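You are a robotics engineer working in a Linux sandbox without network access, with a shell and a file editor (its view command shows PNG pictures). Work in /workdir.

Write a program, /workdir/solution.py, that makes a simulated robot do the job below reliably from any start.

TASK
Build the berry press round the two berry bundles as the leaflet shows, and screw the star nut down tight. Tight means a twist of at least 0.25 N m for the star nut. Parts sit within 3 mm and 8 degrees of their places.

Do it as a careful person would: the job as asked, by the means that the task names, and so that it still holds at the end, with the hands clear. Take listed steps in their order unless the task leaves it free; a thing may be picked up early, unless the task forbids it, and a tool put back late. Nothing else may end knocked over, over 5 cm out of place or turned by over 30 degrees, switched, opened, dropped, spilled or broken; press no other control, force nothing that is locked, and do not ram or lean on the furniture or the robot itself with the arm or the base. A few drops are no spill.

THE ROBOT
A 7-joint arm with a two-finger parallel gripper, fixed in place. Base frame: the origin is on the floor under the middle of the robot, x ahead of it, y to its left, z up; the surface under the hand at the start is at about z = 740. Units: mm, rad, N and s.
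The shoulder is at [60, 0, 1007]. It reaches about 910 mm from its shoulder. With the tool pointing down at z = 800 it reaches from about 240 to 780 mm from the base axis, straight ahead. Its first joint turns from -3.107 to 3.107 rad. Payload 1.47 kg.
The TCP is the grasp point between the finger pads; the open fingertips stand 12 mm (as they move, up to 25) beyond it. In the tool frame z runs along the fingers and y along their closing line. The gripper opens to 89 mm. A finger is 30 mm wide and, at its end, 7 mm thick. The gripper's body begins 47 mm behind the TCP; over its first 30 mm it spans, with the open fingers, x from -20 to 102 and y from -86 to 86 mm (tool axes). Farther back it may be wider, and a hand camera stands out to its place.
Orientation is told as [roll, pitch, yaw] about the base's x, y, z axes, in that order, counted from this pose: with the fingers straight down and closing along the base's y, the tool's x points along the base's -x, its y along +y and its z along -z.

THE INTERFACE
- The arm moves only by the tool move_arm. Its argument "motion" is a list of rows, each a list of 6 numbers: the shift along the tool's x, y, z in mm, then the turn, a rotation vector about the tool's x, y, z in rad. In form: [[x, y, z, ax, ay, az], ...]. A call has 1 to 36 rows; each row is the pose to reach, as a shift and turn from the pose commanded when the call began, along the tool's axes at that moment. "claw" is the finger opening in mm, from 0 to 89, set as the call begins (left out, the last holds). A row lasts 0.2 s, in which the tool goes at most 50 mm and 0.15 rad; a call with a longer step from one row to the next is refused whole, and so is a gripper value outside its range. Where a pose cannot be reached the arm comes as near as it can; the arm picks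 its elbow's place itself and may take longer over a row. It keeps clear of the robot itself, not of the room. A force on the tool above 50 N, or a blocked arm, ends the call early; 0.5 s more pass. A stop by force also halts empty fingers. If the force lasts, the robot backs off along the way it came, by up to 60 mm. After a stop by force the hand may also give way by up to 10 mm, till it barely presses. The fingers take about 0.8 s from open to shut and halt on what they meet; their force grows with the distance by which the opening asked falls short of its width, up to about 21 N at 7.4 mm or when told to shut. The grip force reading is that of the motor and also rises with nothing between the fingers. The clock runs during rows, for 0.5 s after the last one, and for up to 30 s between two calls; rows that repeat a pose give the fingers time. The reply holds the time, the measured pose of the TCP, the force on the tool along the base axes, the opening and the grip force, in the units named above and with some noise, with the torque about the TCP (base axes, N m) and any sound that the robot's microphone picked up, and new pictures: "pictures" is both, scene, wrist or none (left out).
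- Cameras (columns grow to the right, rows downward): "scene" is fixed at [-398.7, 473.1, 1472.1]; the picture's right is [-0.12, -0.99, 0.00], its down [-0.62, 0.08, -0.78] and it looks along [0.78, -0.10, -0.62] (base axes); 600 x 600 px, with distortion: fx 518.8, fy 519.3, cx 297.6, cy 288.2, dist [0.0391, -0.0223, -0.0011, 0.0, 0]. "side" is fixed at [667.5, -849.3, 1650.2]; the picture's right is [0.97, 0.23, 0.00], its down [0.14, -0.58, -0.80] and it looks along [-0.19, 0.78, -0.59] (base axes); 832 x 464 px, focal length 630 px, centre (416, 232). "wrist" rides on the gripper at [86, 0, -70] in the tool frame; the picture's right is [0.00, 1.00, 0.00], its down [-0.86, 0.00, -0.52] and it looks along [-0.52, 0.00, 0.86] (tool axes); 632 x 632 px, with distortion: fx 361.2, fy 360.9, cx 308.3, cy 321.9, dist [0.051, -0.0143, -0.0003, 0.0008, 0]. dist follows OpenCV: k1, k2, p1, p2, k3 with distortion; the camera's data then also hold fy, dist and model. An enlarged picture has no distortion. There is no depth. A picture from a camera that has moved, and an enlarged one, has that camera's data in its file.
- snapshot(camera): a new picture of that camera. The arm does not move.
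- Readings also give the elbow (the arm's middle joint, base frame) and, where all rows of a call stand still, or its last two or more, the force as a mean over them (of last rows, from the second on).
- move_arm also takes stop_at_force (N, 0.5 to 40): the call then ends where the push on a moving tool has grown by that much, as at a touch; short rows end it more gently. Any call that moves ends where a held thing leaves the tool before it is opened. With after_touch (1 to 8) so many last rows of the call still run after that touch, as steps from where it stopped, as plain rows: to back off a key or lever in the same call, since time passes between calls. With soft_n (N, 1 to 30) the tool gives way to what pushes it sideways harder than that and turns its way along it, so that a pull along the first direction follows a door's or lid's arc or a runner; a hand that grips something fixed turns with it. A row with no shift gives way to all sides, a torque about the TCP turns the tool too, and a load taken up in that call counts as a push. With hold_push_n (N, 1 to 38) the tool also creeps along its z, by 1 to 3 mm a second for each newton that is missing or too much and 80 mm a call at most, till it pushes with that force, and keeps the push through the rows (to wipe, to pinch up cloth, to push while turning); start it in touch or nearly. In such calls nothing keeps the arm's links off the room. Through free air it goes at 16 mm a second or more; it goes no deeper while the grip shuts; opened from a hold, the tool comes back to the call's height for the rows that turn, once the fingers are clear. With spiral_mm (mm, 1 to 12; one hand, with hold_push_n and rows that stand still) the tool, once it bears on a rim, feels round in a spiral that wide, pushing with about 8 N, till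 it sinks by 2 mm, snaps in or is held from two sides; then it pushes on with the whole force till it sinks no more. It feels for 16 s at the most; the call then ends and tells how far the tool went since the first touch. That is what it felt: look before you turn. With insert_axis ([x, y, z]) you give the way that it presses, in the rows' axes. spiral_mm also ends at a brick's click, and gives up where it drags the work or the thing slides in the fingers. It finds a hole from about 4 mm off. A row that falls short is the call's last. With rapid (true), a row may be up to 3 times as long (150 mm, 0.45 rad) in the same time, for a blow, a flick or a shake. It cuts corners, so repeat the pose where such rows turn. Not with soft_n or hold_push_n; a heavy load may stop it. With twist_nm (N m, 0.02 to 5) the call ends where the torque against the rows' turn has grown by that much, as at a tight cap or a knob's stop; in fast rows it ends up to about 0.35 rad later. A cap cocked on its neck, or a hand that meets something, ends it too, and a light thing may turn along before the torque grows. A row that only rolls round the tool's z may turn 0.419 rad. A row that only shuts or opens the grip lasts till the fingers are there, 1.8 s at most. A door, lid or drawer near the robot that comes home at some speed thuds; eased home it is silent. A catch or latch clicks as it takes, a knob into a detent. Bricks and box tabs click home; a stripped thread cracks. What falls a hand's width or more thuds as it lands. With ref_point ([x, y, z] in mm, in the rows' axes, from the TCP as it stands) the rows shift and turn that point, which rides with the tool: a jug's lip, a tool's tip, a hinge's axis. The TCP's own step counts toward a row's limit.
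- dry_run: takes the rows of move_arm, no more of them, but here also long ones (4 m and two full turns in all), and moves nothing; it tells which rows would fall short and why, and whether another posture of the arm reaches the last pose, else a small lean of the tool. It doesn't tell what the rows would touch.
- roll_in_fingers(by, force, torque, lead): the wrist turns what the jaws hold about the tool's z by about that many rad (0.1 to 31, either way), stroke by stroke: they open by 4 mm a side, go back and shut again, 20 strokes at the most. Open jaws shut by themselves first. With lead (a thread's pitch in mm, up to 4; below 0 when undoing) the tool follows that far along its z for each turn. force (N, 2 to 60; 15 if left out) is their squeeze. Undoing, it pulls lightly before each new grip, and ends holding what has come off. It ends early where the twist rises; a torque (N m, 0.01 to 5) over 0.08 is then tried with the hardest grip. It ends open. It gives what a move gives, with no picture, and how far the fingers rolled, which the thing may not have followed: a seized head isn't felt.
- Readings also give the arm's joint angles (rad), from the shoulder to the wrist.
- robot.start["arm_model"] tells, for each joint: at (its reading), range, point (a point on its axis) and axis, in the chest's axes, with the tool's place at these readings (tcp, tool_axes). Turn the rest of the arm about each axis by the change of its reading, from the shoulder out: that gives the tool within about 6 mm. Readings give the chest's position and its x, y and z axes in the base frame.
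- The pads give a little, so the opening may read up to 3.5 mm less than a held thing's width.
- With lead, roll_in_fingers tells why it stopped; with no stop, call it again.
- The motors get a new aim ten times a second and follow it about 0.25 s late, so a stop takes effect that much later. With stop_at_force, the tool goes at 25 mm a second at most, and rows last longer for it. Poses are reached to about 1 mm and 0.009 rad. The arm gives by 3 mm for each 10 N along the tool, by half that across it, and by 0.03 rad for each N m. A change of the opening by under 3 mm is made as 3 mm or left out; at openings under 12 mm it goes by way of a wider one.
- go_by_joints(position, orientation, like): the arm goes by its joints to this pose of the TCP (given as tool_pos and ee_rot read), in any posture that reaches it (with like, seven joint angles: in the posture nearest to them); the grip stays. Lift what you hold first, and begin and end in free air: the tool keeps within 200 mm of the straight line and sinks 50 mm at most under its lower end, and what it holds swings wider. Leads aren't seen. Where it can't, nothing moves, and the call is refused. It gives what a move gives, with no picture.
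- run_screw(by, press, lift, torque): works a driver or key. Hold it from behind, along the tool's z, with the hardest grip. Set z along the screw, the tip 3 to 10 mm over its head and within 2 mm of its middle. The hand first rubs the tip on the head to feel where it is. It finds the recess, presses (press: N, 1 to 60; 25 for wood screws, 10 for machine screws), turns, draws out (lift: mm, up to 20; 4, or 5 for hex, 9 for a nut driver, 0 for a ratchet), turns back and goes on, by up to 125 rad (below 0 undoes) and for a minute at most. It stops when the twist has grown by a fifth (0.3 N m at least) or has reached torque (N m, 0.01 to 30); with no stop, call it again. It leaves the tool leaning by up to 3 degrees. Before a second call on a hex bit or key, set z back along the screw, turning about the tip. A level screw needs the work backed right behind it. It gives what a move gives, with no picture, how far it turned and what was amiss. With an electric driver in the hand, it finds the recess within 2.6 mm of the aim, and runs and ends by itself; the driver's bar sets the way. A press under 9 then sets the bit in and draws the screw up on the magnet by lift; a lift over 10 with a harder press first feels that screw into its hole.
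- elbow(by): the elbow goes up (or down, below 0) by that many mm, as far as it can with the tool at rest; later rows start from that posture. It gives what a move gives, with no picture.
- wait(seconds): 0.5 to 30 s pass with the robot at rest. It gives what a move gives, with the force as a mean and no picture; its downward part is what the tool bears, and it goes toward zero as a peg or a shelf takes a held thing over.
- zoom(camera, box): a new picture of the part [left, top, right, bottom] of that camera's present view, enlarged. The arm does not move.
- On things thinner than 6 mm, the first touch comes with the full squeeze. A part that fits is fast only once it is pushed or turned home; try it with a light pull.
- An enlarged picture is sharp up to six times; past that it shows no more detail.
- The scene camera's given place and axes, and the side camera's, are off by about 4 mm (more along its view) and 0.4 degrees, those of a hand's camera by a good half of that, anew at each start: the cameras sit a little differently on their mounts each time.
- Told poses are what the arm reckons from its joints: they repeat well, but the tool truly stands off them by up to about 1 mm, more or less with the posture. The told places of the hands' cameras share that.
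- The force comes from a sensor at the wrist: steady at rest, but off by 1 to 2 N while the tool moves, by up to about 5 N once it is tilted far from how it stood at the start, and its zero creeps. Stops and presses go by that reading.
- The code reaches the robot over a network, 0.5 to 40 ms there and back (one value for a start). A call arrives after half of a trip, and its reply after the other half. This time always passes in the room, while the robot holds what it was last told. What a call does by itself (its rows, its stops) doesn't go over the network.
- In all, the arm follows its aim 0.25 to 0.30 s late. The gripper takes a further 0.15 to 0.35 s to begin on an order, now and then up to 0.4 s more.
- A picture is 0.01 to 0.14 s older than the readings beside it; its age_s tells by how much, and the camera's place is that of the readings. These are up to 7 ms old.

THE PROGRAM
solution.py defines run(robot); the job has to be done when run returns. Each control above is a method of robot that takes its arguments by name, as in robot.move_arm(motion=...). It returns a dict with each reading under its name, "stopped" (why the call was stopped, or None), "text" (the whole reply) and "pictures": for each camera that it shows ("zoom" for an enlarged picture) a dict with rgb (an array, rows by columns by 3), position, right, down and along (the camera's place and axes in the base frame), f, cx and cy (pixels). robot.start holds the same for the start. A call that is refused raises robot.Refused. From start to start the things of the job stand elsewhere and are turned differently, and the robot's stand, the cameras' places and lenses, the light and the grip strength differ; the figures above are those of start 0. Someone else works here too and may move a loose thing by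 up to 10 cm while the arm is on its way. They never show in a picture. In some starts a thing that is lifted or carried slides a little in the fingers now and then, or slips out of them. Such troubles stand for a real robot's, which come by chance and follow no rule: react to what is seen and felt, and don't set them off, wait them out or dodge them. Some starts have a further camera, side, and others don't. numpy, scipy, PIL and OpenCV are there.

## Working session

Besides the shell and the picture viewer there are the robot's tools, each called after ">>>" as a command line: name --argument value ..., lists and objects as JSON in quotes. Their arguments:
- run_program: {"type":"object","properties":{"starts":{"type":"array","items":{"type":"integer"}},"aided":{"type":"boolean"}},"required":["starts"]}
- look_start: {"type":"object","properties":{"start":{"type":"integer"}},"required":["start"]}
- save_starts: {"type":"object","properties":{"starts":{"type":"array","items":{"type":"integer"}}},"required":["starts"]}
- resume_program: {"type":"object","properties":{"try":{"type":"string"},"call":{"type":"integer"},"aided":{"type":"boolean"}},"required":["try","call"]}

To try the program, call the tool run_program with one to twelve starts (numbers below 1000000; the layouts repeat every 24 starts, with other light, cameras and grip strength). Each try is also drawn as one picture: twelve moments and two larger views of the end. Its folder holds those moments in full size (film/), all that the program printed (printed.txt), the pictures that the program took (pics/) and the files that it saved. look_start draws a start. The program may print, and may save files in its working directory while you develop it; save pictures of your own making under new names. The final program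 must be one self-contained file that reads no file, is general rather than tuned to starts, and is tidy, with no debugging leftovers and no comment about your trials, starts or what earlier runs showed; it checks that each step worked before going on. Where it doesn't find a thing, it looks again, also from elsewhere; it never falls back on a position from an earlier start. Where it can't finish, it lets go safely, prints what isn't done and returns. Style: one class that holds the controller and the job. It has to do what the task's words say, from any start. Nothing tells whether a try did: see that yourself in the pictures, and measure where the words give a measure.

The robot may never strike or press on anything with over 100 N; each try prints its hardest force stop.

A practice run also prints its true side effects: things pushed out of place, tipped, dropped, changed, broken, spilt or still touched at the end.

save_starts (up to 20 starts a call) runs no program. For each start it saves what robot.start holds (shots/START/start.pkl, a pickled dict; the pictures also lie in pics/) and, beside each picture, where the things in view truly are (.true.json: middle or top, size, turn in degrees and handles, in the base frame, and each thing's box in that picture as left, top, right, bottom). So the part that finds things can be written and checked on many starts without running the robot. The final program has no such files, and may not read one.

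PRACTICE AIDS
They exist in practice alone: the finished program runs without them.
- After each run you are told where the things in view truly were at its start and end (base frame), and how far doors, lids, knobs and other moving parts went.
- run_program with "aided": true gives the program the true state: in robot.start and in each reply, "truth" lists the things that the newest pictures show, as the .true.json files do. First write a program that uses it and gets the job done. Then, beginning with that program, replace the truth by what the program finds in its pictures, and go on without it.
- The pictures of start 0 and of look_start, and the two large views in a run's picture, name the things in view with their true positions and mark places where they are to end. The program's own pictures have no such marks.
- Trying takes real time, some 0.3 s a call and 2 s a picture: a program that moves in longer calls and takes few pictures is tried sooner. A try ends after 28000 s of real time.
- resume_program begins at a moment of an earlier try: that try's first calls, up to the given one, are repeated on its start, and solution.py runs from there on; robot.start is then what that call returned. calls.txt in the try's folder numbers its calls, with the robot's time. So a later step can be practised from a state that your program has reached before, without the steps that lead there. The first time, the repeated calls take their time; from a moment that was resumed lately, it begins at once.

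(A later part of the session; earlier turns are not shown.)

View /workdir/runs/029_start233/film.png

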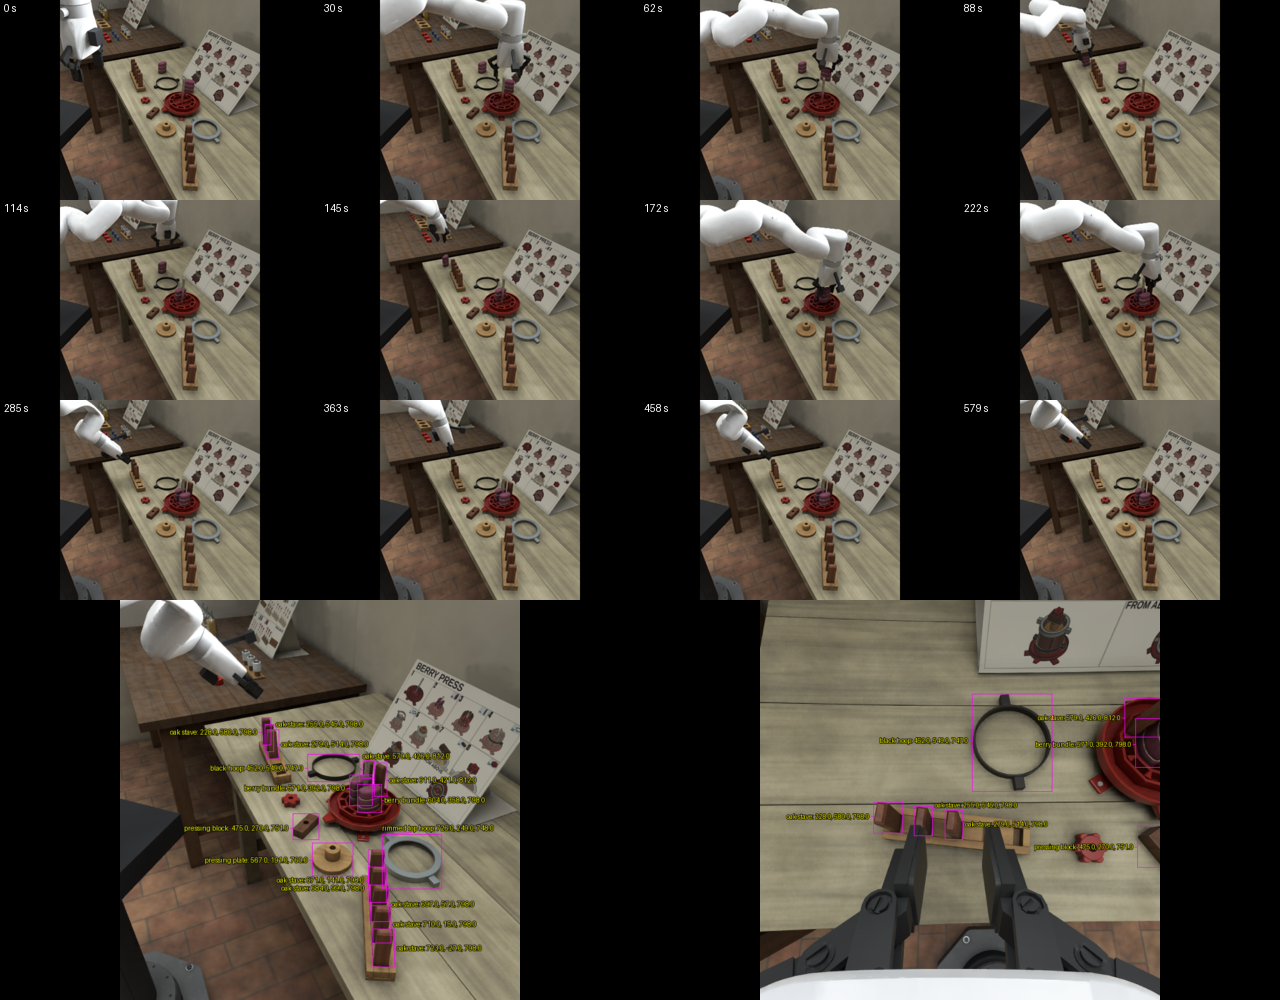

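```bash
cd /workdir && cat src/c_job.py | sed -n 1,420p
```

```text
# ---------------------------------------------------------------- the parts and their places

TABLE_Z = 740.0
REACH = 910.0
FLOOR = 22.0
SPINDLE_TOP = 168.0
BLOCK_TOP = 156.0
THREAD_PITCH = 2.0
TIGHT = 0.25
PLAY = 10.0
LEVERS = np.array([700, 700, 500, 600, 300, 300, 300])
LEANS = [0, 10, -10, 16, -16, 22, -22, 30, -30, 38, -38, 46, -46, 55, -55]
CALIBRATION_VIEWS = [(np.pi, 20, 320, 0.45), (-1.6, 150, 290, 0), (-0.3, 120, 310, 0), (1.4, 150, 290, 0)]
POINTS = {kind: surface_points(mesh, 12 if kind == 'leaflet' else 3) for kind, mesh in MESHES.items()}
RACK_SLOTS = [at(44 * k, 0, 8) for k in range(-2, 3)]
NO_FACES = np.zeros((0, 4, 3))
QUARTER = np.pi / 2
UPRIGHT, OVERTURNED = at(), rolled(np.pi)
ON_SPINDLE = ('black hoop', 'top hoop', 'plate', 'block', 'nut')


def evenly(count):
    return [at(yaw=k * 2 * np.pi / count) for k in range(count)]


def grips(anchors, width, depths, leans=LEANS, offsets=(0,), cost=0.0):
    """Tool poses in a part's frame: closing along an anchor's y, the finger tips a depth beyond it."""
    return [Record(tool=anchor @ FINGERS_DOWN @ pitched(np.radians(lean)) @ at(offset, 0, depth - finger_tip(width)),
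                   width=width, cost=cost + abs(lean) / 20 + (max(depths) - depth) / 6 + abs(offset) / 8)
            for anchor, depth, lean, offset in product(anchors, depths, leans, offsets)]


def side_grips(anchors, width, side):
    """Slanting grips that stop short of a side, so that a part lying on that side can be stood up."""
    return [Record(tool=anchor @ at(sign * (side - 2.5)) @ FINGERS_DOWN @ pitched(-sign * np.radians(lean))
                   @ at(sign * 16, 0, -finger_tip(width)), width=width, cost=3 + abs(lean - 45) / 20)
            for anchor, sign, lean in product(anchors, (1, -1), (35, 45, 55, 65))]


def bar_grips(anchors, width, thickness, depths, offsets=(0,)):
    """Grips on a bar's top end, across its width (along y) and across its thickness (along x)."""
    result = []
    for yaw, across, other in ((0, width, thickness), (np.pi / 2, thickness, width)):
        tops = [anchor @ at(yaw=yaw) for anchor in anchors]
        result += grips(tops, across, depths, offsets=offsets)
        result += side_grips([top @ at(z=-depth) for top in tops for depth in depths[::2]], across, other / 2)
    return result


def waist_grips(waist, width, thickness, cost=5):
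    """Grips across a bar that lies on one of its long sides, at a point on its axis."""
    result = []
    for turn, height, across in zip(evenly(4), (thickness, width) * 2, (width, thickness) * 2):
        anchor = waist @ turn @ pitched(QUARTER) @ at(z=height / 2)
        for lean in (0, 16, 30):
            depth = min(height - 2.5 - 16 * np.sin(np.radians(lean)), 0.5 * height + 6)
            depths = [depth, 8] if depth > 12 and height < 25 else [depth]
            result += grips([anchor @ half for half in evenly(2)], across, depths, {lean, -lean}, cost=cost)
    return result


def level_grips(bundle_pose):
    """Grips, level with the table, on a bundle that lies on its side, however it has rolled."""
    yaw = np.arctan2(bundle_pose[2, 1], bundle_pose[2, 0])
    if abs(bundle_pose[2, 2]) > 0.5 or abs(np.sin(yaw)) > 0.6:
        return []
    outline = apply(at(yaw=-yaw), POINTS['bundle'])[:, :2]
    waist, (thickness, width) = at(0, 0, 36, yaw) @ at(*(outline.min(0) + outline.max(0)) / 2), np.ptp(outline, axis=0)
    ends = [waist @ flip @ at(z=10) @ half for flip in (UPRIGHT, OVERTURNED) for half in evenly(2)]
    sides = [waist @ pitched(QUARTER) @ at(0, 0, thickness / 2, QUARTER) @ half for half in evenly(2)]
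    return (side_grips(ends, width, thickness / 2) + waist_grips(waist, width, thickness)
            + grips(sides, 72, (20, 14, 8), cost=6))


def tumbled_nut_grips():
    """Grips on a nut that stands on two lobes, and slanting ones that stand it so or lay it flat."""
    rim = at(z=9) @ rolled(-QUARTER) @ at(yaw=QUARTER)
    return (side_grips([rim @ at(z=4.5) @ half for half in evenly(2)], 47.8, 9)
            + grips([rim @ at(z=21.5) @ half for half in evenly(2)], 47.8, [27], LEANS[:7], (0, 7, -7), cost=3)
            + grips([rim @ at(0, 0, 21.5, QUARTER) @ half for half in evenly(2)], 18, (18, 12), cost=3)
            + grips([OVERTURNED], 43, (14, 11), LEANS[:9], cost=3))


def lug_grips():
    """Grips on a hoop's lugs; the more of the lug they cover, the less the hoop droops."""
    lugs = [at(80, 0, 14) @ turn for turn in evenly(2)]
    return (grips(lugs, 16, [12.3], [0]) + grips(lugs, 16, [11.3], [4, -4], cost=1.5)
            + grips(lugs, 16, [10], [8, -8], cost=3))


def wall_grips(edge, inner, depths):
    """Grips across a hoop's wall, where the inner pad bears with its two edges; each lean has its depth."""
    inner = np.sqrt(inner ** 2 - 15 ** 2)
    walls = [edge @ at(yaw=np.radians(angle)) @ at(0, (63.5 + inner) / 2) @ turn
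             for angle in range(-48, 49, 16) for turn in evenly(2)]
    result = []
    for lean in {*depths, *(-lean for lean in depths)}:
        # A leaning pad meets the wall with its lower corner, which lies behind its tip.
        behind = 13 * np.sin(np.radians(lean)) * np.tan(np.radians(abs(lean)))
        result += grips([wall @ at(-behind) for wall in walls], 63.5 - inner, [depths[abs(lean)]], [lean])
    return result


def block_grips():
    """Grips on the block from above, and slanting ones from end to end that turn it off its side."""
    slanting = [grip for side in (1, -1)
                for grip in grips([at(0, 14 * side, 22, QUARTER)], 70, [11], [45 * side], cost=2)]
    return bar_grips([at(z=22)], 28, 70, (17, 13, 9)) + slanting


# For each kind, in the leaflet's order:
#   colours  what it is found by
#   turns    the turns about its axis that leave it the same; flips: whether it is the same upside down
#   places   where it belongs, in the base's frame
#   looks    the heights above its place at which it is measured and lined up
#   drops    how far it may be left to sink by itself
#   grips    the grips that put it in; spare: those that serve only to take it to a freer spot
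#   lies     the ways in which it can be put on the table
KINDS = {
    'bundle': Record(
        colours=['purple'], turns=evenly(1), flips=True,
        places=[at(yaw=side * QUARTER) @ at(23.5, 0, FLOOR) for side in (1, -1)], looks=(155, 30), drops=(0.5,),
        grips=bar_grips([at(z=72) @ turn for turn in evenly(2)], 56, 28.6, (26, 20)) + waist_grips(at(z=36), 56, 28.6),
        spare=[], lies=[UPRIGHT, pitched(QUARTER), pitched(-QUARTER)]),
    'stave': Record(
        colours=['brown'], turns=evenly(2), flips=True,
        places=[turn @ at(yaw=np.pi / 10) @ at(52, 0, FLOOR) for turn in evenly(10)],
        looks=(110, 26), drops=(0.5, 4, 7),
        grips=bar_grips([at(z=100)], 24, 12, (22, 18, 14), (0, 3, -3)) + waist_grips(at(z=50), 24, 12),
        spare=waist_grips(at(z=75), 24, 12, 6) + waist_grips(at(z=100), 24, 12, 7),
        lies=[UPRIGHT, pitched(QUARTER), rolled(QUARTER)]),
    'black hoop': Record(
        colours=['black'], turns=evenly(2), flips=True,
        places=[at(0, 0, 40, QUARTER)], looks=(145, 90), drops=(0.5,),
        grips=lug_grips(), spare=wall_grips(at(z=14), 60.5, {0: 11, 16: 7, 30: 3.5, 42: 1}), lies=[UPRIGHT]),
    'top hoop': Record(
        colours=['grey'], turns=evenly(2), flips=False,
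        places=[at(0, 0, FLOOR + 86, QUARTER)], looks=(77, 22), drops=(8.1,),
        grips=wall_grips(at(z=17), 50, {0: 10}),
        spare=(wall_grips(at(z=17), 50, {16: 10.5, 30: 7, 42: 4.5})
               + wall_grips(OVERTURNED, 60.5, {36: 2.2})),
        lies=[UPRIGHT, OVERTURNED, rolled(QUARTER) @ at(yaw=0.6), rolled(QUARTER) @ at(yaw=-0.6)]),
    'plate': Record(
        colours=['tan'], turns=evenly(12), flips=False,
        places=[at(z=FLOOR + 72)], looks=(84,), drops=(0.5,),
        grips=grips([at(z=40)], 34, (20, 15)), spare=[], lies=[UPRIGHT, OVERTURNED]),
    'block': Record(
        colours=['brown'], turns=evenly(2), flips=True,
        places=[at(0, 0, FLOOR + 112, QUARTER)], looks=(44,), drops=(0.5,),
        grips=block_grips(),
        spare=(waist_grips(at(z=11) @ pitched(QUARTER), 28, 22)
               + grips([at(35, 0, 11) @ pitched(QUARTER)], 28, [18], cost=4)),
        lies=[UPRIGHT, rolled(QUARTER), pitched(-QUARTER)]),
    'nut': Record(
        colours=['red'], turns=evenly(6), flips=False,
        places=[at(z=SPINDLE_TOP)], looks=(10,), drops=(0.0,),
        grips=grips([at(z=18)], 43, (14, 11, 7), [0]),
        spare=(grips([at(z=18)], 43, (14, 11, 7), LEANS[1:])
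               + grips([at(0, 0, 18, np.pi / 6)], 47.8, (14, 11, 7), cost=1.5) + tumbled_nut_grips()),
        lies=[UPRIGHT, OVERTURNED, rolled(QUARTER)]),
}

# Where a part that hangs or leans somewhere can be pinched from any side: (width, anchors that close along their y).
PINCHES = {
    'bundle': [(56, [at(z=36), at(z=60)]), (28.6, [at(0, 0, 60, QUARTER)])],
    'stave': [(24, [at(z=50), at(z=88)]), (12, [at(0, 0, 50, QUARTER), at(0, 0, 88, QUARTER)])],
    'black hoop': [(4.9, [at(yaw=0.4 * k) @ at(0, 61, 7) for k in range(-2, 3)]), (16, [at(76, 0, 7)])],
    'top hoop': [(15.8, [at(yaw=0.4 * k) @ at(0, 55.6, 15) for k in range(-2, 3)]), (16, [at(76, 0, 7)])],
    'plate': [(34, [at(z=30)]), (14, [at(32, 0, 7) @ rolled(QUARTER)])],
    'block': [(70, [at(0, 0, 11, QUARTER)]), (28, [at(z=11), at(26, 0, 11)]), (22, [at(26, 0, 11) @ rolled(QUARTER)])],
    'nut': [(43, [at(z=9)]), (47.8, [at(0, 0, 9, np.pi / 6)]), (18, [at(12, 0, 9) @ rolled(QUARTER)])],
}


def pinch_grips(kind):
    sides = [pitched(k * np.pi / 12) @ half for k in range(24) for half in evenly(2)]
    return [grip for width, anchors in PINCHES[kind]
            for grip in grips([anchor @ side for anchor in anchors for side in sides], width, (8, 2), [0], cost=8)]


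def alike(kind):
    """The motions that leave a part of this kind looking the same."""
    flip = at(z=POINTS[kind][:, 2].max()) @ OVERTURNED
    return KINDS[kind].turns + [flip @ turn for turn in KINDS[kind].turns if KINDS[kind].flips]


def middle(kind, pose):
    return apply(pose, UP * POINTS[kind][:, 2].max() / 2)


def grounded(kind, pose):
    """The pose, raised as far as the part would reach into the table."""
    return shifted(pose, UP * max(0, TABLE_Z - apply(pose, POINTS[kind])[:, 2].min()))


def spun(mesh, pose, yaw):
    """A pose turned about the upright through the mesh's middle."""
    pivot = at(*apply(pose, UP * mesh.faces[:, :3, 2].max() / 2))
    return pivot @ at(yaw=yaw) @ inv(pivot) @ pose


def nearest_lies(kind, pose):
    """The ways to put a part on the table, the nearest to this pose first; its present way, if askew, last."""
    def nearness(lie):
        return max(lie[2, :3] @ (pose @ turn)[2, :3] for turn in alike(kind))

    lies = sorted(KINDS[kind].lies, key=nearness, reverse=True)
    return lies + ([pose] if 0.9 < nearness(lies[0]) < 0.999 else [])


def resting(kind, lie, spot):
    """The pose of a part that lies in this way on the table, its middle over a spot."""
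    points = apply(lie, POINTS[kind])
    return shifted(lie, np.r_[spot[:2] - (points.min(0) + points.max(0))[:2] / 2, TABLE_Z - points[:, 2].min()])


def pose_of(way):
    """Where a way or a stop leaves its part."""
    return way.support.pose @ way.place if way.support else way.place


def points_of(thing):
    return apply(thing.pose, POINTS[thing.kind])


def faces_of(things):
    return np.concatenate([NO_FACES] + [moved(MESHES[thing.kind], thing.pose).faces for thing in things])


def box_gap(boxes, points):
    """The least distance between points and boxes, up to 20 mm."""
    low, high = boxes[:, 0::2], boxes[:, 1::2]
    points = points[((points > low.min(0) - 20) & (points < high.max(0) + 20)).all(1)][:, None]
    return np.sqrt((np.maximum(0, np.maximum(low - points, points - high)) ** 2).sum(2).min(initial=400))


def box_corners(boxes):
    return np.concatenate([boxes[:, list(picks)] for picks in product((0, 1), (2, 3), (4, 5))])


class PressBuilder:
    """The controller of arm, hand and camera, and the job."""

    def __init__(self, robot):
        self.robot = robot
        self.note(robot.start)
        model = robot.start['arm_model']
        chest = np.array(robot.start['chest position'], float)
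        self.joint_zero, self.joint_range = np.array(model['at']), np.array(model['range'])
        self.joint_points, self.joint_axes = model['point'] + chest, unit(np.array(model['axis'], float))
        self.model_tool = at(*(model['tcp'] + chest))
        self.model_tool[:3, :3] = Rotation.from_matrix(np.array(model['tool_axes']).T).as_matrix()
        self.shoulder = self.joint_points[0]
        self.mount = np.eye(4)
        self.table_tint = np.zeros(3, np.float32)
        self.table_outline = None
        self.lens = self.view_of(robot.start['pictures']['wrist'])
        self.camera_in_tool = inv(self.tool) @ self.lens.camera
        self.things = []
        self.base = None
        self.held = None
        self.in_hand = np.eye(4)
        self.grip_width = 0.0

    # ------------------------------------------------------------ arm

    def note(self, reply):
        self.reading = reply
        self.opening = float(reply['opening'])
        self.tool = at(*reply['tool_pos'])
        self.tool[:3, :3] = Rotation.from_euler('xyz', reply['ee_rot']).as_matrix() @ FINGERS_DOWN[:3, :3]
        return not reply['stopped']

    def forward(self, joints):
        """The tool's pose at these joint angles, with the joints' axes and points."""
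        pose, axes, points = np.eye(4), [], []
        turns = Rotation.from_rotvec(self.joint_axes * (joints - self.joint_zero)[:, None]).as_matrix()
        for turn, axis, point in zip(turns, self.joint_axes, self.joint_points):
            axes.append(pose[:3, :3] @ axis)
            points.append(pose[:3, :3] @ point + pose[:3, 3])
            pose[:3, 3] += pose[:3, :3] @ (point - turn @ point)
            pose[:3, :3] = pose[:3, :3] @ turn
        return pose @ self.model_tool, np.array(axes), np.array(points)

    def posture(self, tool):
        """Joint angles for a tool pose with the elbow up and every joint short of its stops, or None."""
        wrist = apply(tool, [0, 0, -247]) - self.shoulder
        if norm(wrist) > 725:
            return None
        bearing, yaw = np.arctan2(wrist[1], wrist[0]), np.arctan2(-tool[0, 1], tool[1, 1])
        joints = np.array([bearing, 0.3, 0, 1.6, 0, 1.3, wrapped(bearing - yaw + np.pi)])
        free = [0, 1, 3, 4, 5, 6]
        for _ in range(30):
            pose, axes, points = self.forward(joints)
            error = np.r_[(tool - pose)[:3, 3], 300 * Rotation.from_matrix(tool[:3, :3] @ pose[:3, :3].T).as_rotvec()]
            if np.abs(error).max() < 0.3:
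                joints[6] = wrapped(joints[6])
                inside = (joints > self.joint_range[:, 0] + 0.12) & (joints < self.joint_range[:, 1] - 0.12)
                return joints if inside.all() and joints[3] < 2.72 and abs(joints[4]) < 1.9 else None
            jacobian = np.vstack([np.cross(axes, pose[:3, 3] - points).T, 300 * axes.T])[:, free]
            change = np.linalg.solve(jacobian.T @ jacobian + 100 * np.eye(6), jacobian.T @ error)
            joints[free] += change * min(1, 0.4 / np.abs(change).max())
        return None

    def reach(self, *tools):
        """The joint angles at the first of these poses, if the arm can go through them all in one posture."""
        postures = []
        for tool in tools:
            postures.append(self.posture(tool))
            if postures[-1] is None or np.abs(postures[-1] - postures[0]).max() > 1.2:
                return None
        return postures[0]

    def move(self, goal, step=20.0, rest=0, **options):
        """Moves the tool straight to a pose, by a step a row; False if something stopped it."""
        while True:
            way = untwist(inv(self.tool) @ goal)
            count = int(max(norm(way[:3]) / step, norm(way[3:]) / 0.1)) + 1
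            rows = [(way * k / count).tolist() for k in range(1, min(count, 36 - rest) + 1)]
            free = self.note(self.robot.move_arm(motion=rows + rows[-1:] * rest, **options))
            left = norm((goal - self.tool)[:3, 3])
            if not free or len(rows) == count or left > norm(way[:3]) - step:
                return free

    def set_fingers(self, opening):
        opening = float(min(opening, 89))
        for _ in range(2):
            if abs(opening - self.opening) < 2.5:
                return
            self.note(self.robot.move_arm(motion=[[0.0] * 6], claw=opening))
            if opening == 0:
                return

    def glide(self, joints):
        """Leads the tool, row by row, along the way that it takes when the joints turn evenly to these angles."""
        start = np.array(self.reading['joint angles'])
        count = int(np.abs(joints - start) @ LEVERS / 30) + 1
        shares = (1 - np.cos(np.linspace(0, np.pi, int(1.6 * count) + 3)[1:])) / 2
        poses = [self.forward(start + (joints - start) * share)[0] for share in shares]
        for first in range(0, len(poses), 24):
            leg = poses[first:first + 24]
            rows = [untwist(inv(self.tool) @ pose).tolist() for pose in leg]
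            if not self.note(self.robot.move_arm(motion=rows)) or norm((leg[-1] - self.tool)[:3, 3]) > 12:
                return False
        return True

    def swing(self, joints):
        """Turns the joints evenly to these angles; a hoop, which is held far from its middle, is carried gently."""
        start = np.array(self.reading['joint angles'])
        path = np.array([self.forward(start + (joints - start) * share)[0][:3, 3] for share in np.linspace(0, 1, 9)])
        line = np.linspace(path[0], path[-1], 9)
        gently = self.held and 'hoop' in self.held.kind
        if gently or norm(path - line, axis=1).max() > 170 or path[:, 2].min() < line[:, 2].min() - 35:
            return self.glide(joints)
        goal = self.forward(joints)[0]
        angles = Rotation.from_matrix((goal @ FINGERS_DOWN)[:3, :3]).as_euler('xyz')
        try:
            return self.note(self.robot.go_by_joints(position=goal[:3, 3].tolist(), orientation=angles.tolist(),
                                                     like=joints.tolist()))
        except self.robot.Refused:
            return self.glide(joints)

    def obstacles(self, without=None):
        return np.concatenate([np.zeros((0, 3))] + [points_of(thing) for thing in self.others(without)])

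    def clearance(self, tool, boxes, points):
        return min(box_gap(boxes, apply(inv(tool), points)), apply(tool, box_corners(boxes))[:, 2].min() - TABLE_Z)

    def route(self, goal):
        """Poses by which the arm, turning its joints evenly, gets to the goal without touching anything."""
        points = self.obstacles(self.held)
        boxes, tree = hand_boxes(self.opening), cKDTree(points)

        def room(joints):
            tool, _, arm = self.forward(joints)
            gaps = [self.clearance(tool, boxes, points), norm(points[::8] - arm[5], axis=1).min(initial=999) - 65]
            if self.held:
                load = apply(tool @ self.in_hand, POINTS[self.held.kind])
                gaps += [tree.query(load, distance_upper_bound=20)[0].min(), load[:, 2].min() - TABLE_Z]
            return min(gaps)

        def raised(tool, z):
            inward = unit((self.shoulder - tool[:3, 3]) * [1, 1, 0])
            for pull in (0, 25, 60, 110):
                pose = shifted(tool, UP * (z - tool[2, 3]) + pull * inward)
                if self.posture(pose) is not None:
                    return [pose]
            return []

        def clear(first, last):
            count = int(np.abs(last - first) @ LEVERS / 25) + 2
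            ends = [(0.7 * room(end), self.forward(end)[0][:3, 3]) for end in (first, last)]
            for joints in np.linspace(first, last, count + 1)[1:-1]:
                spot = self.forward(joints)[0][:3, 3]
                if room(joints) < min(15, *(gap + 0.06 * norm(spot - end) for gap, end in ends)):
                    return False
            return True

        if self.posture(goal) is None:
            return None
        for z in (0, 900, 950, 1000, 1050, 1100, 1160):
            poses = [pose for end in (self.tool, goal) if z > end[2, 3] + 15 for pose in raised(end, z)] + [goal]
            joints = [np.array(self.reading['joint angles'])] + [self.posture(pose) for pose in poses]
            if all(room(via) >= 15 for via in joints[1:-1]) and all(clear(*leg) for leg in zip(joints, joints[1:])):
                return poses
        return None

    def travel(self, goal):
        poses = self.route(goal)
        return poses is not None and all(self.swing(self.posture(pose)) for pose in poses)

    # ------------------------------------------------------------ camera

    def view_of(self, picture):
        camera = at(*picture['position'])
        camera[:3, :3] = Rotation.from_matrix(np.array([picture[k] for k in ('right', 'down', 'along')]).T).as_matrix()
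        rgb = picture['rgb']
        return Record(camera=camera @ self.mount, focal=picture['f'], centre=np.array([picture['cx'], picture['cy']]),
```

```bash
cd /workdir && cat src/c_job.py | sed -n 420,860p
```

```text
        return Record(camera=camera @ self.mount, focal=picture['f'], centre=np.array([picture['cx'], picture['cy']]),
                      tone=cv2.GaussianBlur(np.log(rgb.astype(np.float32) + 20), (0, 0), 0.8),
                      tint=tint_of(rgb) - self.table_tint, hand=NO_FACES, open=np.ones(rgb.shape[:2], np.float32))

    def look(self, points=None, margin=12):
        """A picture from the hand camera, once the arm has come to rest, enlarged round the given points."""
        self.note(self.robot.wait(seconds=0.5))
        size = np.array(self.lens.tone.shape[1::-1])
        low, side = np.zeros(2), size.min()
        if points is not None:
            self.lens.camera = self.tool @ self.camera_in_tool @ self.mount
            pixels = np.clip(project(self.lens, points), 0, size)
            side = np.clip(np.ptp(pixels, axis=0).max() + 2 * margin, 140, side)
            low = np.clip((pixels.min(0) + pixels.max(0) - side) / 2, 0, size - side)
        reply = self.robot.zoom(camera='wrist', box=[int(v) for v in (*low, *(low + side))])
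        view = self.view_of(reply['pictures']['zoom'])
        view.hand = moved(solid(*[box(*b) for b in hand_boxes(self.opening)[:15]]), self.tool).faces
        return view

    def look_from(self, eye, yaw, pitch, points=None):
        """Takes the camera to a place, the tool turned and tipped back as given, and looks; None if it cannot."""
        tool = at(*eye, yaw) @ pitched(pitch) @ FINGERS_DOWN @ at(*-self.camera_in_tool[:3, 3])
        return self.look(points) if self.travel(tool) else None

    def look_at(self, points, slant=0.2, distance=260, earlier=(), margin=30):
        """A picture of these points from about this slant and distance, unlike the given views; None if no way."""
        tilt = np.arccos(self.camera_in_tool[2, 2])
        centre, obstacles = (points.min(0) + points.max(0)) / 2, self.obstacles()
        leans, options = (slant, slant + 0.2, abs(slant - 0.2), slant + 0.4), []
        for turn, lean, further in product(evenly(12), leans, (0, 70, 150)):
            tool = turn @ pitched(tilt - lean) @ FINGERS_DOWN
            tool = shifted(tool, centre - apply(tool @ self.camera_in_tool, [0, -0.12 * distance, distance + further]))
            joints = self.posture(tool)
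            if joints is not None and self.clearance(tool, hand_boxes(self.opening), obstacles) >= 20:
                along = (tool @ self.camera_in_tool)[:3, 2]
                alike_views = sum(max(0, 0.7 - norm(along - view.camera[:3, 2])) for view in earlier)
                travel = np.abs(joints - self.reading['joint angles']).sum()
                options.append((4 * abs(lean - slant) + further / 100 + 8 * alike_views + travel / 5, tool))
        for _, tool in sorted(options, key=lambda option: option[0])[:5]:
            if self.travel(tool):
                return self.look(points, margin)
        return None

    def overview(self, bearings, radius):
        """Pictures straight down from high above the table."""
        tilt = np.arccos(self.camera_in_tool[2, 2])
        eyes = [apply(at(*self.shoulder[:2], TABLE_Z + 560, bearing), [radius, 0, 0]) for bearing in bearings]
        views = [self.look_from(eye, bearing + np.pi, tilt) for eye, bearing in zip(eyes, bearings)]
        return [view for view in views if view]

    def cover(self, views, things, table_only=False):
        """Marks in the views what the hand and these things take up, so that searches pass it over."""
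        faces = faces_of(things)
        for view in views:
            taken = cv2.dilate(silhouette(view, view.hand), np.ones((9, 9)))
            taken |= cv2.dilate(silhouette(view, faces), np.ones((5, 5)))
            view.open = 1 - taken.astype(np.float32)
            if table_only:
                height, width = taken.shape
                spots = on_level(view, np.dstack(np.meshgrid(np.arange(width), np.arange(height))), TABLE_Z)
                view.open *= self.from_edge(spots) > 0

    def from_edge(self, points):
        """How far points lie within the table's edge and the arm's reach."""
        corners, points = self.table_outline, np.asarray(points)[..., :2]
        inward = unit(np.roll(corners, -1, 0) - corners) @ [[0, 1], [-1, 0]]
        within = (points @ inward.T - (corners * inward).sum(1)).min(-1)
        return np.minimum(within, REACH - norm(points - self.shoulder[:2], axis=-1))

    def bearing(self, spot):
        return np.arctan2(*(spot - self.shoulder)[1::-1])

    def others(self, thing):
        return [other for other in self.things if other is not thing and other.pose is not None]

    def near(self, thing, spot=None):
        """The faces of the things that may stand in front of this one."""
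        spot = thing.pose[:3, 3] if spot is None else spot
        return faces_of(other for other in self.others(thing) if norm((other.pose[:3, 3] - spot)[:2]) < 330)

    # ------------------------------------------------------------ finding the things

    def spot_base(self, views):
        """The base's rough place: the best red disc of its size in these views."""
        grid = level_grid([*self.shoulder[:2], TABLE_Z + 30], 900, 4)
        radius = 4 * np.hypot(*np.mgrid[-32:33, -32:33])
        disc = np.where(radius < 87, 1.0, np.where(radius < 125, -0.7, 0))
        score = np.zeros(grid.shape[:2])
        for view in views:
            tint = sampled(view.tint, project(view, grid))
            red = np.clip((tint[..., 0] - 0.4) / 0.35, 0, 1) * (tint[..., 1] < 0.25) * (tint[..., 1] > -0.35)
            red *= apply(inv(view.camera), grid)[..., 2] > 100
            score = np.maximum(score, cv2.filter2D(red, -1, disc))
        return grid[np.unravel_index(score.argmax(), score.shape)]

    def seek(self, views, mesh, colours, pose, period, radius):
        """The best match of a mesh within a radius of a pose, turned every way; gives score and pose."""
        yaws = np.arange(0, period - 0.01, np.pi / 12)
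        _, pose = outline_search(views, mesh, colours, [spun(mesh, pose, yaw) for yaw in yaws], radius, 3)
        yaws = np.linspace(-0.18, 0.18, 7)
        return outline_search(views, mesh, colours, [spun(mesh, pose, yaw) for yaw in yaws], 12, 1.5)

    def likely_spots(self, views, colours, height):
        """The spots on the table where these colours show most."""
        grid = level_grid(apply(self.base.pose, UP * height), 750, 5)
        heat = cv2.GaussianBlur(sum(np.maximum(evidence(view, grid, colours), 0) for view in views), (0, 0), 4)
        spots = []
        for _ in range(4):
            row, column = np.unravel_index(heat.argmax(), heat.shape)
            if not spots or heat[row, column] > 0.02:
                spots.append(grid[row, column])
            cv2.circle(heat, (int(column), int(row)), 18, 0, -1)
        return spots

    def add(self, kind, pose):
        self.things.append(Record(kind=kind, pose=pose, place=None, last_pose=None, views=[], put_off=False))
        return self.things[-1]

    def find_base(self, rough, radius):
        """Finds the base near its rough place; gives the views, which show the whole table."""
        views = self.overview(self.bearing(rough) + np.array([-0.6, 0.6, 0]), radius)
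        if not views:
            raise RuntimeError('the table cannot be looked at')
        around = level_grid([*rough[:2], TABLE_Z], 200, 4)
        self.table_tint = np.median(sampled(views[-1].tint, project(views[-1], around)).reshape(-1, 3), 0)
        for view in views:
            view.tint -= self.table_tint
        self.cover(views, [])
        score, pose = self.seek(views[-1:], MESHES['base'], ['red'], at(*rough[:2], TABLE_Z), 2 * np.pi, 90)
        if score < 0.4:
            raise RuntimeError('the base is not to be seen')
        self.base = self.add('base', fit(views[-1:], MESHES['base'], pose, [3, 3, 8, 0, 0, 0.05], NO_FACES).pose)
        self.base.pose[2, 3] = TABLE_Z
        return views

    def find_table(self, views):
        """The rectangle round the table's colour, cut back to where that colour prevails."""
        self.cover(views, [self.base])
        grid = level_grid(self.base.pose[:3, 3], 750, 5)
        votes = np.array([evidence(view, grid, ['table']) for view in views])
        seen, top = votes.any(0), (votes > 0.3).any(0).astype(np.uint8)
        top = cv2.morphologyEx(cv2.morphologyEx(top, cv2.MORPH_CLOSE, np.ones((3, 3))), cv2.MORPH_OPEN, np.ones((7, 7)))
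        _, labels, sizes, _ = cv2.connectedComponentsWithStats(top)
        top = labels == 1 + sizes[1:, cv2.CC_STAT_AREA].argmax()
        centre, size, angle = cv2.minAreaRect(grid[top, :2].astype(np.float32))
        frame = at(*centre, yaw=np.radians(angle))
        spots = apply(inv(frame), grid)[..., :2]
        inside = (np.abs(spots) < np.array(size) / 2).all(-1)
        limits = []
        for axis in (0, 1):
            strips = np.arange(-size[axis] / 2, size[axis] / 2 + 8, 8)
            table, whole = (np.histogram(spots[inside & mask, axis], strips)[0] for mask in (top, top | seen))
            kept = np.nonzero(table > 0.5 * whole)[0]
            limits += [strips[kept[0]] + 4, strips[kept[-1]] + 4]
        self.table_outline = apply(frame, np.c_[rectangle(*limits), np.zeros(4)])[:, :2]

    def find_leaflet(self, views):
        pose = self.base.pose @ at(200)
        for radius, step in ((150, 8), (60, 4), (20, 4)):
            poses = [pose @ at(yaw=radius * share) for share in np.linspace(-0.001, 0.001, 7)]
            score, pose = outline_search(views, MESHES['leaflet'], ['paper'], poses, radius, step)
        if score > 0.1:
            self.add('leaflet', pose)

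    def calibrate(self, views):
        """Finds how the camera sits on the hand, and the base's pose, from views of the base from all sides."""
        centre, sightings = self.base.pose[:3, 3], []
        for turn, back, height, pitch in CALIBRATION_VIEWS:
            yaw = self.bearing(centre) + turn
            view = self.look_from(apply(at(*centre, yaw), [-back, 0, height]), yaw, pitch, points_of(self.base))
            if view:
                poses = [shifted(self.base.pose, UP * z) for z in (0, -4, 4, -8, 8)]
                pose = align(view, MESHES['base'], poses, NO_FACES, lattice(view.camera[:3, :3], 10, 10, 0))
                match = fit([view], MESHES['base'], pose, [5, 5, 5, 0.02, 0.02, 0.03], NO_FACES,
                            reaches=(1.5, 1, 1, 0.7, 0.7, 0.5, 0.4, 0.3))
                if match.quality > 0.55:
                    sightings.append((view.camera, inv(view.camera) @ match.pose))
        if len(sightings) < 3:
            raise RuntimeError('the base cannot be measured')

        def residuals(state):
            ring = self.base.pose @ at(*state[:4]) @ at(z=40)
            errors = [untwist(inv(ring) @ camera @ twist(state[4:]) @ seen @ at(z=40)) for camera, seen in sightings]
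            errors = np.array(errors) / [0.4, 0.4, 0.6, 0.003, 0.003, 0.005]
            return np.r_[errors.ravel(), state[2], state[4:] / [3, 3, 6, 0.006, 0.006, 0.006]]

        state = least_squares(residuals, np.zeros(10), loss='soft_l1').x
        self.base.pose = self.base.pose @ at(*state[:4])
        self.mount = twist(state[4:])
        for view in views:
            view.camera = view.camera @ self.mount

    def find_parts(self, views):
        pieces = [MESHES['rack']] + [moved(MESHES['stave'], slot) for slot in RACK_SLOTS]
        full_rack = Record(faces=np.concatenate([piece.faces for piece in pieces]))
        for _ in range(2):
            self.cover(views, self.things, True)
            matches = [self.seek(views, full_rack, ['tan', 'brown'], at(*spot[:2], TABLE_Z), np.pi, 90)
                       for spot in self.likely_spots(views, ['tan', 'brown'], 40)]
            score, pose = max(matches, key=lambda match: match[0])
            if score < 0.3:
                raise RuntimeError('a rack of staves is not to be seen')
            self.add('rack', pose)
            for slot in RACK_SLOTS:
                self.add('stave', pose @ slot)
        doubtful = []
        for kind in ('bundle', 'bundle', 'top hoop', 'plate', 'block', 'nut', 'black hoop'):
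            self.cover(views, self.things, True)
            colours, period = KINDS[kind].colours, 2 * np.pi / len(KINDS[kind].turns)
            matches = [self.seek(views, MESHES[kind], colours, at(*spot[:2], TABLE_Z), period, 90)
                       for spot in self.likely_spots(views, colours, 15)]
            score, pose = max(matches, key=lambda match: match[0])
            part = self.add(kind, pose)
            doubtful += [part] if score < 0.25 else []
            self.trace('surveyed', self.things[-1], views[-1], pose, score=score, all=[float(m[0]) for m in matches])
        for part in doubtful:
            self.locate(part)

    def best_fit(self, part, views, guesses, spread, **options):
        blockers = self.near(part, guesses[0][:3, 3])
        matches = [fit(views, MESHES[part.kind], guess, spread, blockers, at(*middle(part.kind, guess)), **options)
                   for guess in guesses]
        return max(matches, key=lambda match: match.quality)

    def colour_share(self, part, view, pose):
        """From -1 to 1: how well the part's colour shows where it would be seen at this pose."""
        points = apply(pose, POINTS[part.kind][::3])
        points = points[~hidden(view.camera[:3, 3], points, np.concatenate([view.hand, self.near(part, pose[:3, 3])]))]
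        view.open[:] = 1
        return evidence(view, points[None], KINDS[part.kind].colours).mean() if len(points) else 0.0

    def inspect(self, part):
        """Measures a loose part from above; False if it is not where it was thought to be."""
        view = self.look_at(points_of(part))
        if view is None:
            return False
        mesh, guesses = MESHES[part.kind], [part.pose]
        self.cover([view], [other for other in self.others(part) if other.kind != 'rack'])
        for side in (0, np.pi) if part.kind == 'bundle' else (0,):
            poses = [spun(mesh, part.pose, side + yaw) for yaw in np.linspace(-0.45, 0.45, 13)]
            guesses.append(outline_search([view], mesh, KINDS[part.kind].colours, poses, 12, 1)[1])
        match = self.best_fit(part, [view], guesses, [3, 3, 0.5, 0.005, 0.005, 0.1])
        share = self.colour_share(part, view, match.pose)
        self.trace('inspect', part, view, match.pose, quality=match.quality, share=share)
        if match.quality < (0.45 if share > 0.6 else 0.6) or share < -0.3:
            return False
        part.pose, part.views = grounded(part.kind, match.pose), [view]
        return True

    def confirm(self, part):
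        """Takes one more picture of a measured part, from where the hand is; False if the part has gone."""
        views = part.views[-3:] + [self.look(points_of(part), 30)]
        match = self.best_fit(part, views, [part.pose], [1.5, 1.5, 1, 0.02, 0.02, 0.03])
        self.trace('confirm', part, views[-1], match.pose, quality=match.latest, mean=match.quality)
        if match.latest < 0.45:
            return False
        part.pose, part.views = grounded(part.kind, match.pose), views
        return True

    def same_colour(self, part):
        colours = {'base': ['red'], 'rack': ['tan']} | {kind: info.colours for kind, info in KINDS.items()}
        return [other for other in self.others(part) if colours.get(other.kind) == colours[part.kind]]

    def identify(self, part, spot):
        """Looks at a spot from three sides for a part that may stand or lie there in any way."""
        size = 45 + norm(np.ptp(POINTS[part.kind], axis=0)[[0, 2]]) / 2
        room, views = box_corners(np.array([[-size, size, -size, size, 0, 70]])) + [*spot[:2], TABLE_Z], []
        for slant in (0.2, 0.6, 0.6):
            view = self.look_at(room, slant, 320, views, 0)
            views += [view] if view else []
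        return len(views) > 1 and self.recognise(part, spot, views)

    def guess_poses(self, part, spot, views):
        """Poses near a spot at which the part would fill its colour in the views, at rest on the table or not."""
        colours, votes = KINDS[part.kind].colours, []
        self.cover(views, self.same_colour(part), True)
        for view in views:
            vote = likeness(view.tint, colours) * view.open
            vote = np.where(silhouette(view, self.near(part, spot)), np.maximum(vote, 0), vote)
            votes.append(cv2.GaussianBlur(vote, (0, 0), 1.5))
        tumbled = tumble_search(views, votes, POINTS[part.kind], np.r_[spot[:2], TABLE_Z])[:4]
        at_rest = [self.seek(views, MESHES[part.kind], colours, resting(part.kind, lie, spot), 2 * np.pi, 90)[1]
                   for lie in KINDS[part.kind].lies]
        guesses = [pose @ turn for pose in tumbled for turn in evenly(4)]
        guesses += [spun(MESHES[part.kind], pose, yaw) for pose in at_rest for yaw in (0, np.pi)]
        guesses += [self.base.pose @ KINDS[part.kind].places[0]] if part.kind in ON_SPINDLE else []
        return guesses + ([] if part.last_pose is None else [part.last_pose])

    def recognise(self, part, spot, views):
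        options = dict(spread=[5, 5, 5, 0.15, 0.15, 0.15], reaches=(4, 3, 2, 1.2, 0.7, 0.4))
        match = self.best_fit(part, views, self.guess_poses(part, spot, views), **options)
        random = np.random.default_rng(0)
        for turns in (24, 1, 1):
            if match.quality < 0.88:
                pivot = at(*middle(part.kind, match.pose))
                jolts = random.normal(0, [2, 2, 3, 0.15, 0.15, 0.15], (8, 6))
                guesses = [match.pose @ turn for turn in evenly(turns)]
                guesses += [pivot @ twist(jolt) @ inv(pivot) @ match.pose for jolt in jolts]
                match = self.best_fit(part, views, guesses, **options)
        match = self.best_fit(part, views, [match.pose], [2, 2, 2, 0.05, 0.05, 0.05])
        share = np.mean([self.colour_share(part, view, match.pose) for view in views])
        self.trace('found', part, views[-1], match.pose, quality=match.quality, share=share)
        twins = [other for other in self.others(part) if other.kind == part.kind
                 and norm((middle(part.kind, other.pose) - middle(part.kind, match.pose))[:2]) < 9]
        if match.quality < 0.56 or share < 0.05 or twins or self.from_edge(middle(part.kind, match.pose)) < 0:
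            return False
        part.pose, part.views = grounded(part.kind, match.pose), views
        return True

    def search(self, part):
        """Looks for a missing part: round the spot where it was last, then over the whole table."""
        if self.tool[2, 3] < TABLE_Z + 200 and self.reach(shifted(self.tool, 80 * UP)) is not None:
            self.move(shifted(self.tool, 80 * UP), stop_at_force=8)
        for stage in range(3):
            if stage:
                spread = np.linspace(-0.3, 0.3, 2 + stage) * (1 + stage)
                views = self.overview(self.bearing(self.base.pose[:3, 3]) + spread, 700 - 100 * stage)
            elif part.last_pose is not None:
                room = level_grid([*middle(part.kind, part.last_pose)[:2], TABLE_Z], 220, 220).reshape(-1, 3)
                views = [view for view in [self.look_at(room, 0, 430)] if view]
            else:
                continue
            self.cover(views, self.same_colour(part), True)
            spots = self.likely_spots(views, KINDS[part.kind].colours, 15) if views else []
            spots = spots[:3] + ([] if stage else [middle(part.kind, part.last_pose)])
            if any(self.identify(part, spot) for spot in spots):
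                return True
        return False

    def measure_held(self, points=np.zeros((0, 3))):
        """Measures how the part sits in the fingers, where it may have slid or swung; gives the view."""
        part = self.held
        mesh, pose = MESHES[part.kind], self.tool @ self.in_hand
        part.pose = pose
        view = self.look(np.concatenate([points_of(part), points]), 25)
        pads, blockers = self.tool @ at(z=finger_tip(self.opening) - 10), self.near(part)
        spread = [2, 1, 2, 0.05 if 'hoop' in part.kind else 0.02, 0.06, 0.02]
        match = fit([view], mesh, pose, spread, blockers, pads)
        for angle in (0, -0.15, 0.15, -0.35, 0.35, -0.7, 0.7, -1.1, 1.1):
            if match.quality > (0.9 if abs(angle) < 0.2 else 0.7):
                break
            swung = [pads @ pitched(angle + more) @ inv(pads) @ pose for more in np.r_[0, np.linspace(-0.2, 0.2, 16)]]
            guess = align(view, mesh, swung, blockers, lattice(pads[:3, :3], 9, 0, 12, step=1.5))
            slid = fit([view], mesh, guess, spread, blockers, pads)
            match = slid if slid.quality > match.quality + 0.07 else match
        self.trace('held', part, view, match.pose, quality=match.quality, slid=untwist(inv(pads) @ match.pose @ inv(pose) @ pads))
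        part.pose = match.pose
        self.in_hand = inv(self.tool) @ part.pose
        return view

    def trace(self, *items, **named):
        pass

    # ------------------------------------------------------------ choosing grips

    def obstacles_round(self, spot, without):
        points = self.obstacles(without)
        return points[norm((points - spot)[:, :2], axis=1) < 420]

    def strain(self, tool, width, points, least):
        """What it costs for the hand to come straight to this pose and work there; None if there is no room."""
        if tool[2, 2] > -0.3:
            return None
        gaps = []
        for back, play in ((0, 0), (0, PLAY), (12, PLAY), (30, PLAY), (60, PLAY)):
            gaps.append(self.clearance(tool @ at(z=-back), hand_boxes(width + play), points))
            if gaps[-1] < least:
                return None
        return 6 / min(gaps + [6]) - 1

    def ways_in(self, part, place, slack):
        """The grips with which the part can be put into this place, the easiest first, up to a slack in cost."""
        kind, ways = KINDS[part.kind], []
        points = self.obstacles_round(self.base.pose[:3, 3], part)
        for grip, turn in product(sorted(kind.grips, key=lambda grip: grip.cost), kind.turns):
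            if ways and grip.cost > min(way.cost for way in ways) + slack:
                break
            for drop in kind.drops:
                tool = self.base.pose @ place @ turn @ at(z=drop) @ grip.tool
                strain = self.strain(tool, grip.width, points, 1.0)
                if strain is None:
                    continue
                joints = self.reach(tool, shifted(tool, UP * kind.looks[0]), tool @ at(z=-50))
                if joints is not None:
                    winding = (joints[6] + 3) / 3 if part.kind == 'nut' else 0
                    ways.append(Record(grip=grip, support=self.base, place=place @ turn, drop=drop, looks=kind.looks,
                                       joints=joints, cost=grip.cost + strain + drop / 4 + winding))
                    if strain < 0.5:
                        break
        return sorted(ways, key=lambda way: way.cost)

    def access(self, part, pose, grip, points):
        """The cost and joint angles of taking the part at this pose, or of leaving it there; None if impossible."""
        tool = pose @ grip.tool
        strain = self.strain(tool, grip.width, points, 1.5)
        if strain is None or box_gap(hand_boxes(grip.width + PLAY), apply(inv(grip.tool), POINTS[part.kind])) < 1:
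            return None
        joints = self.reach(tool, tool @ at(z=-65), shifted(tool, 30 * UP))
        return None if joints is None else Record(cost=strain, joints=joints)

    def direct_plan(self, part, pose, ways):
        """The easiest way to take the part at this pose and put it in its place with one grip."""
        best, known = None, {}
        points = self.obstacles_round(pose[:3, 3], part)
        for way, (index, turn) in product(ways, enumerate(alike(part.kind))):
            if best and way.cost >= best.cost:
                break
            if (id(way.grip), index) not in known:
                known[id(way.grip), index] = self.access(part, pose @ turn, way.grip, points)
            pick = known[id(way.grip), index]
            if pick:
                winding = abs(pick.joints[6] - way.joints[6]) + abs(pick.joints[6] - self.reading['joint angles'][6])
                cost = way.cost + pick.cost + winding / 10
                if not best or cost < best.cost:
                    best = Record(turn=turn, way=way, cost=cost)
        return best

    def table_stops(self, part, lie):
        """Groups of places, a free spot on the table each, where the part can be put down lying in this way."""
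        size = norm(apply(resting(part.kind, lie, np.zeros(2)), POINTS[part.kind])[:, :2], axis=1).max()
        spots = level_grid([*self.base.pose[:2, 3], TABLE_Z], 700, 20).reshape(-1, 3)
        reach = norm((spots - self.shoulder)[:, :2], axis=1)
        spots = spots[(reach > 380) & (reach < 690) & (self.from_edge(spots) > size + 25)]
        room = cKDTree(self.obstacles(part)[:, :2]).query(spots[:, :2])[0] - size
        merit = np.minimum(room, 90) - 0.08 * norm((spots - part.pose[:3, 3])[:, :2], axis=1)
        chosen = []
        for k in np.argsort(-merit):
            if room[k] > 8 and len(chosen) < 8 and all(norm(spots[k] - spot) > 70 for spot in chosen):
                chosen.append(spots[k])
        return [[Record(support=None, place=resting(part.kind, turn @ lie, spot), drop=0.0, looks=(30,))
                 for turn in evenly(12)] for spot in chosen]

    def stops(self, part):
        """Groups of places where the part can be stood upright for a new grip; for a stave, the empty rack slots."""
        if part.kind != 'stave':
            return self.table_stops(part, at())
        staves = [other.pose[:3, 3] for other in self.others(part) if other.kind == 'stave']
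        slots = [(rack, slot) for rack in self.things if rack.kind == 'rack' for slot in RACK_SLOTS
                 if all(norm(apply(rack.pose, slot[:3, 3]) - stave) > 15 for stave in staves)]
        slots.sort(key=lambda item: norm(apply(item[0].pose, item[1][:3, 3]) - self.shoulder))
        return [[Record(support=rack, place=slot @ turn, drop=1.0, looks=(110, 26)) for turn in evenly(2)]
```

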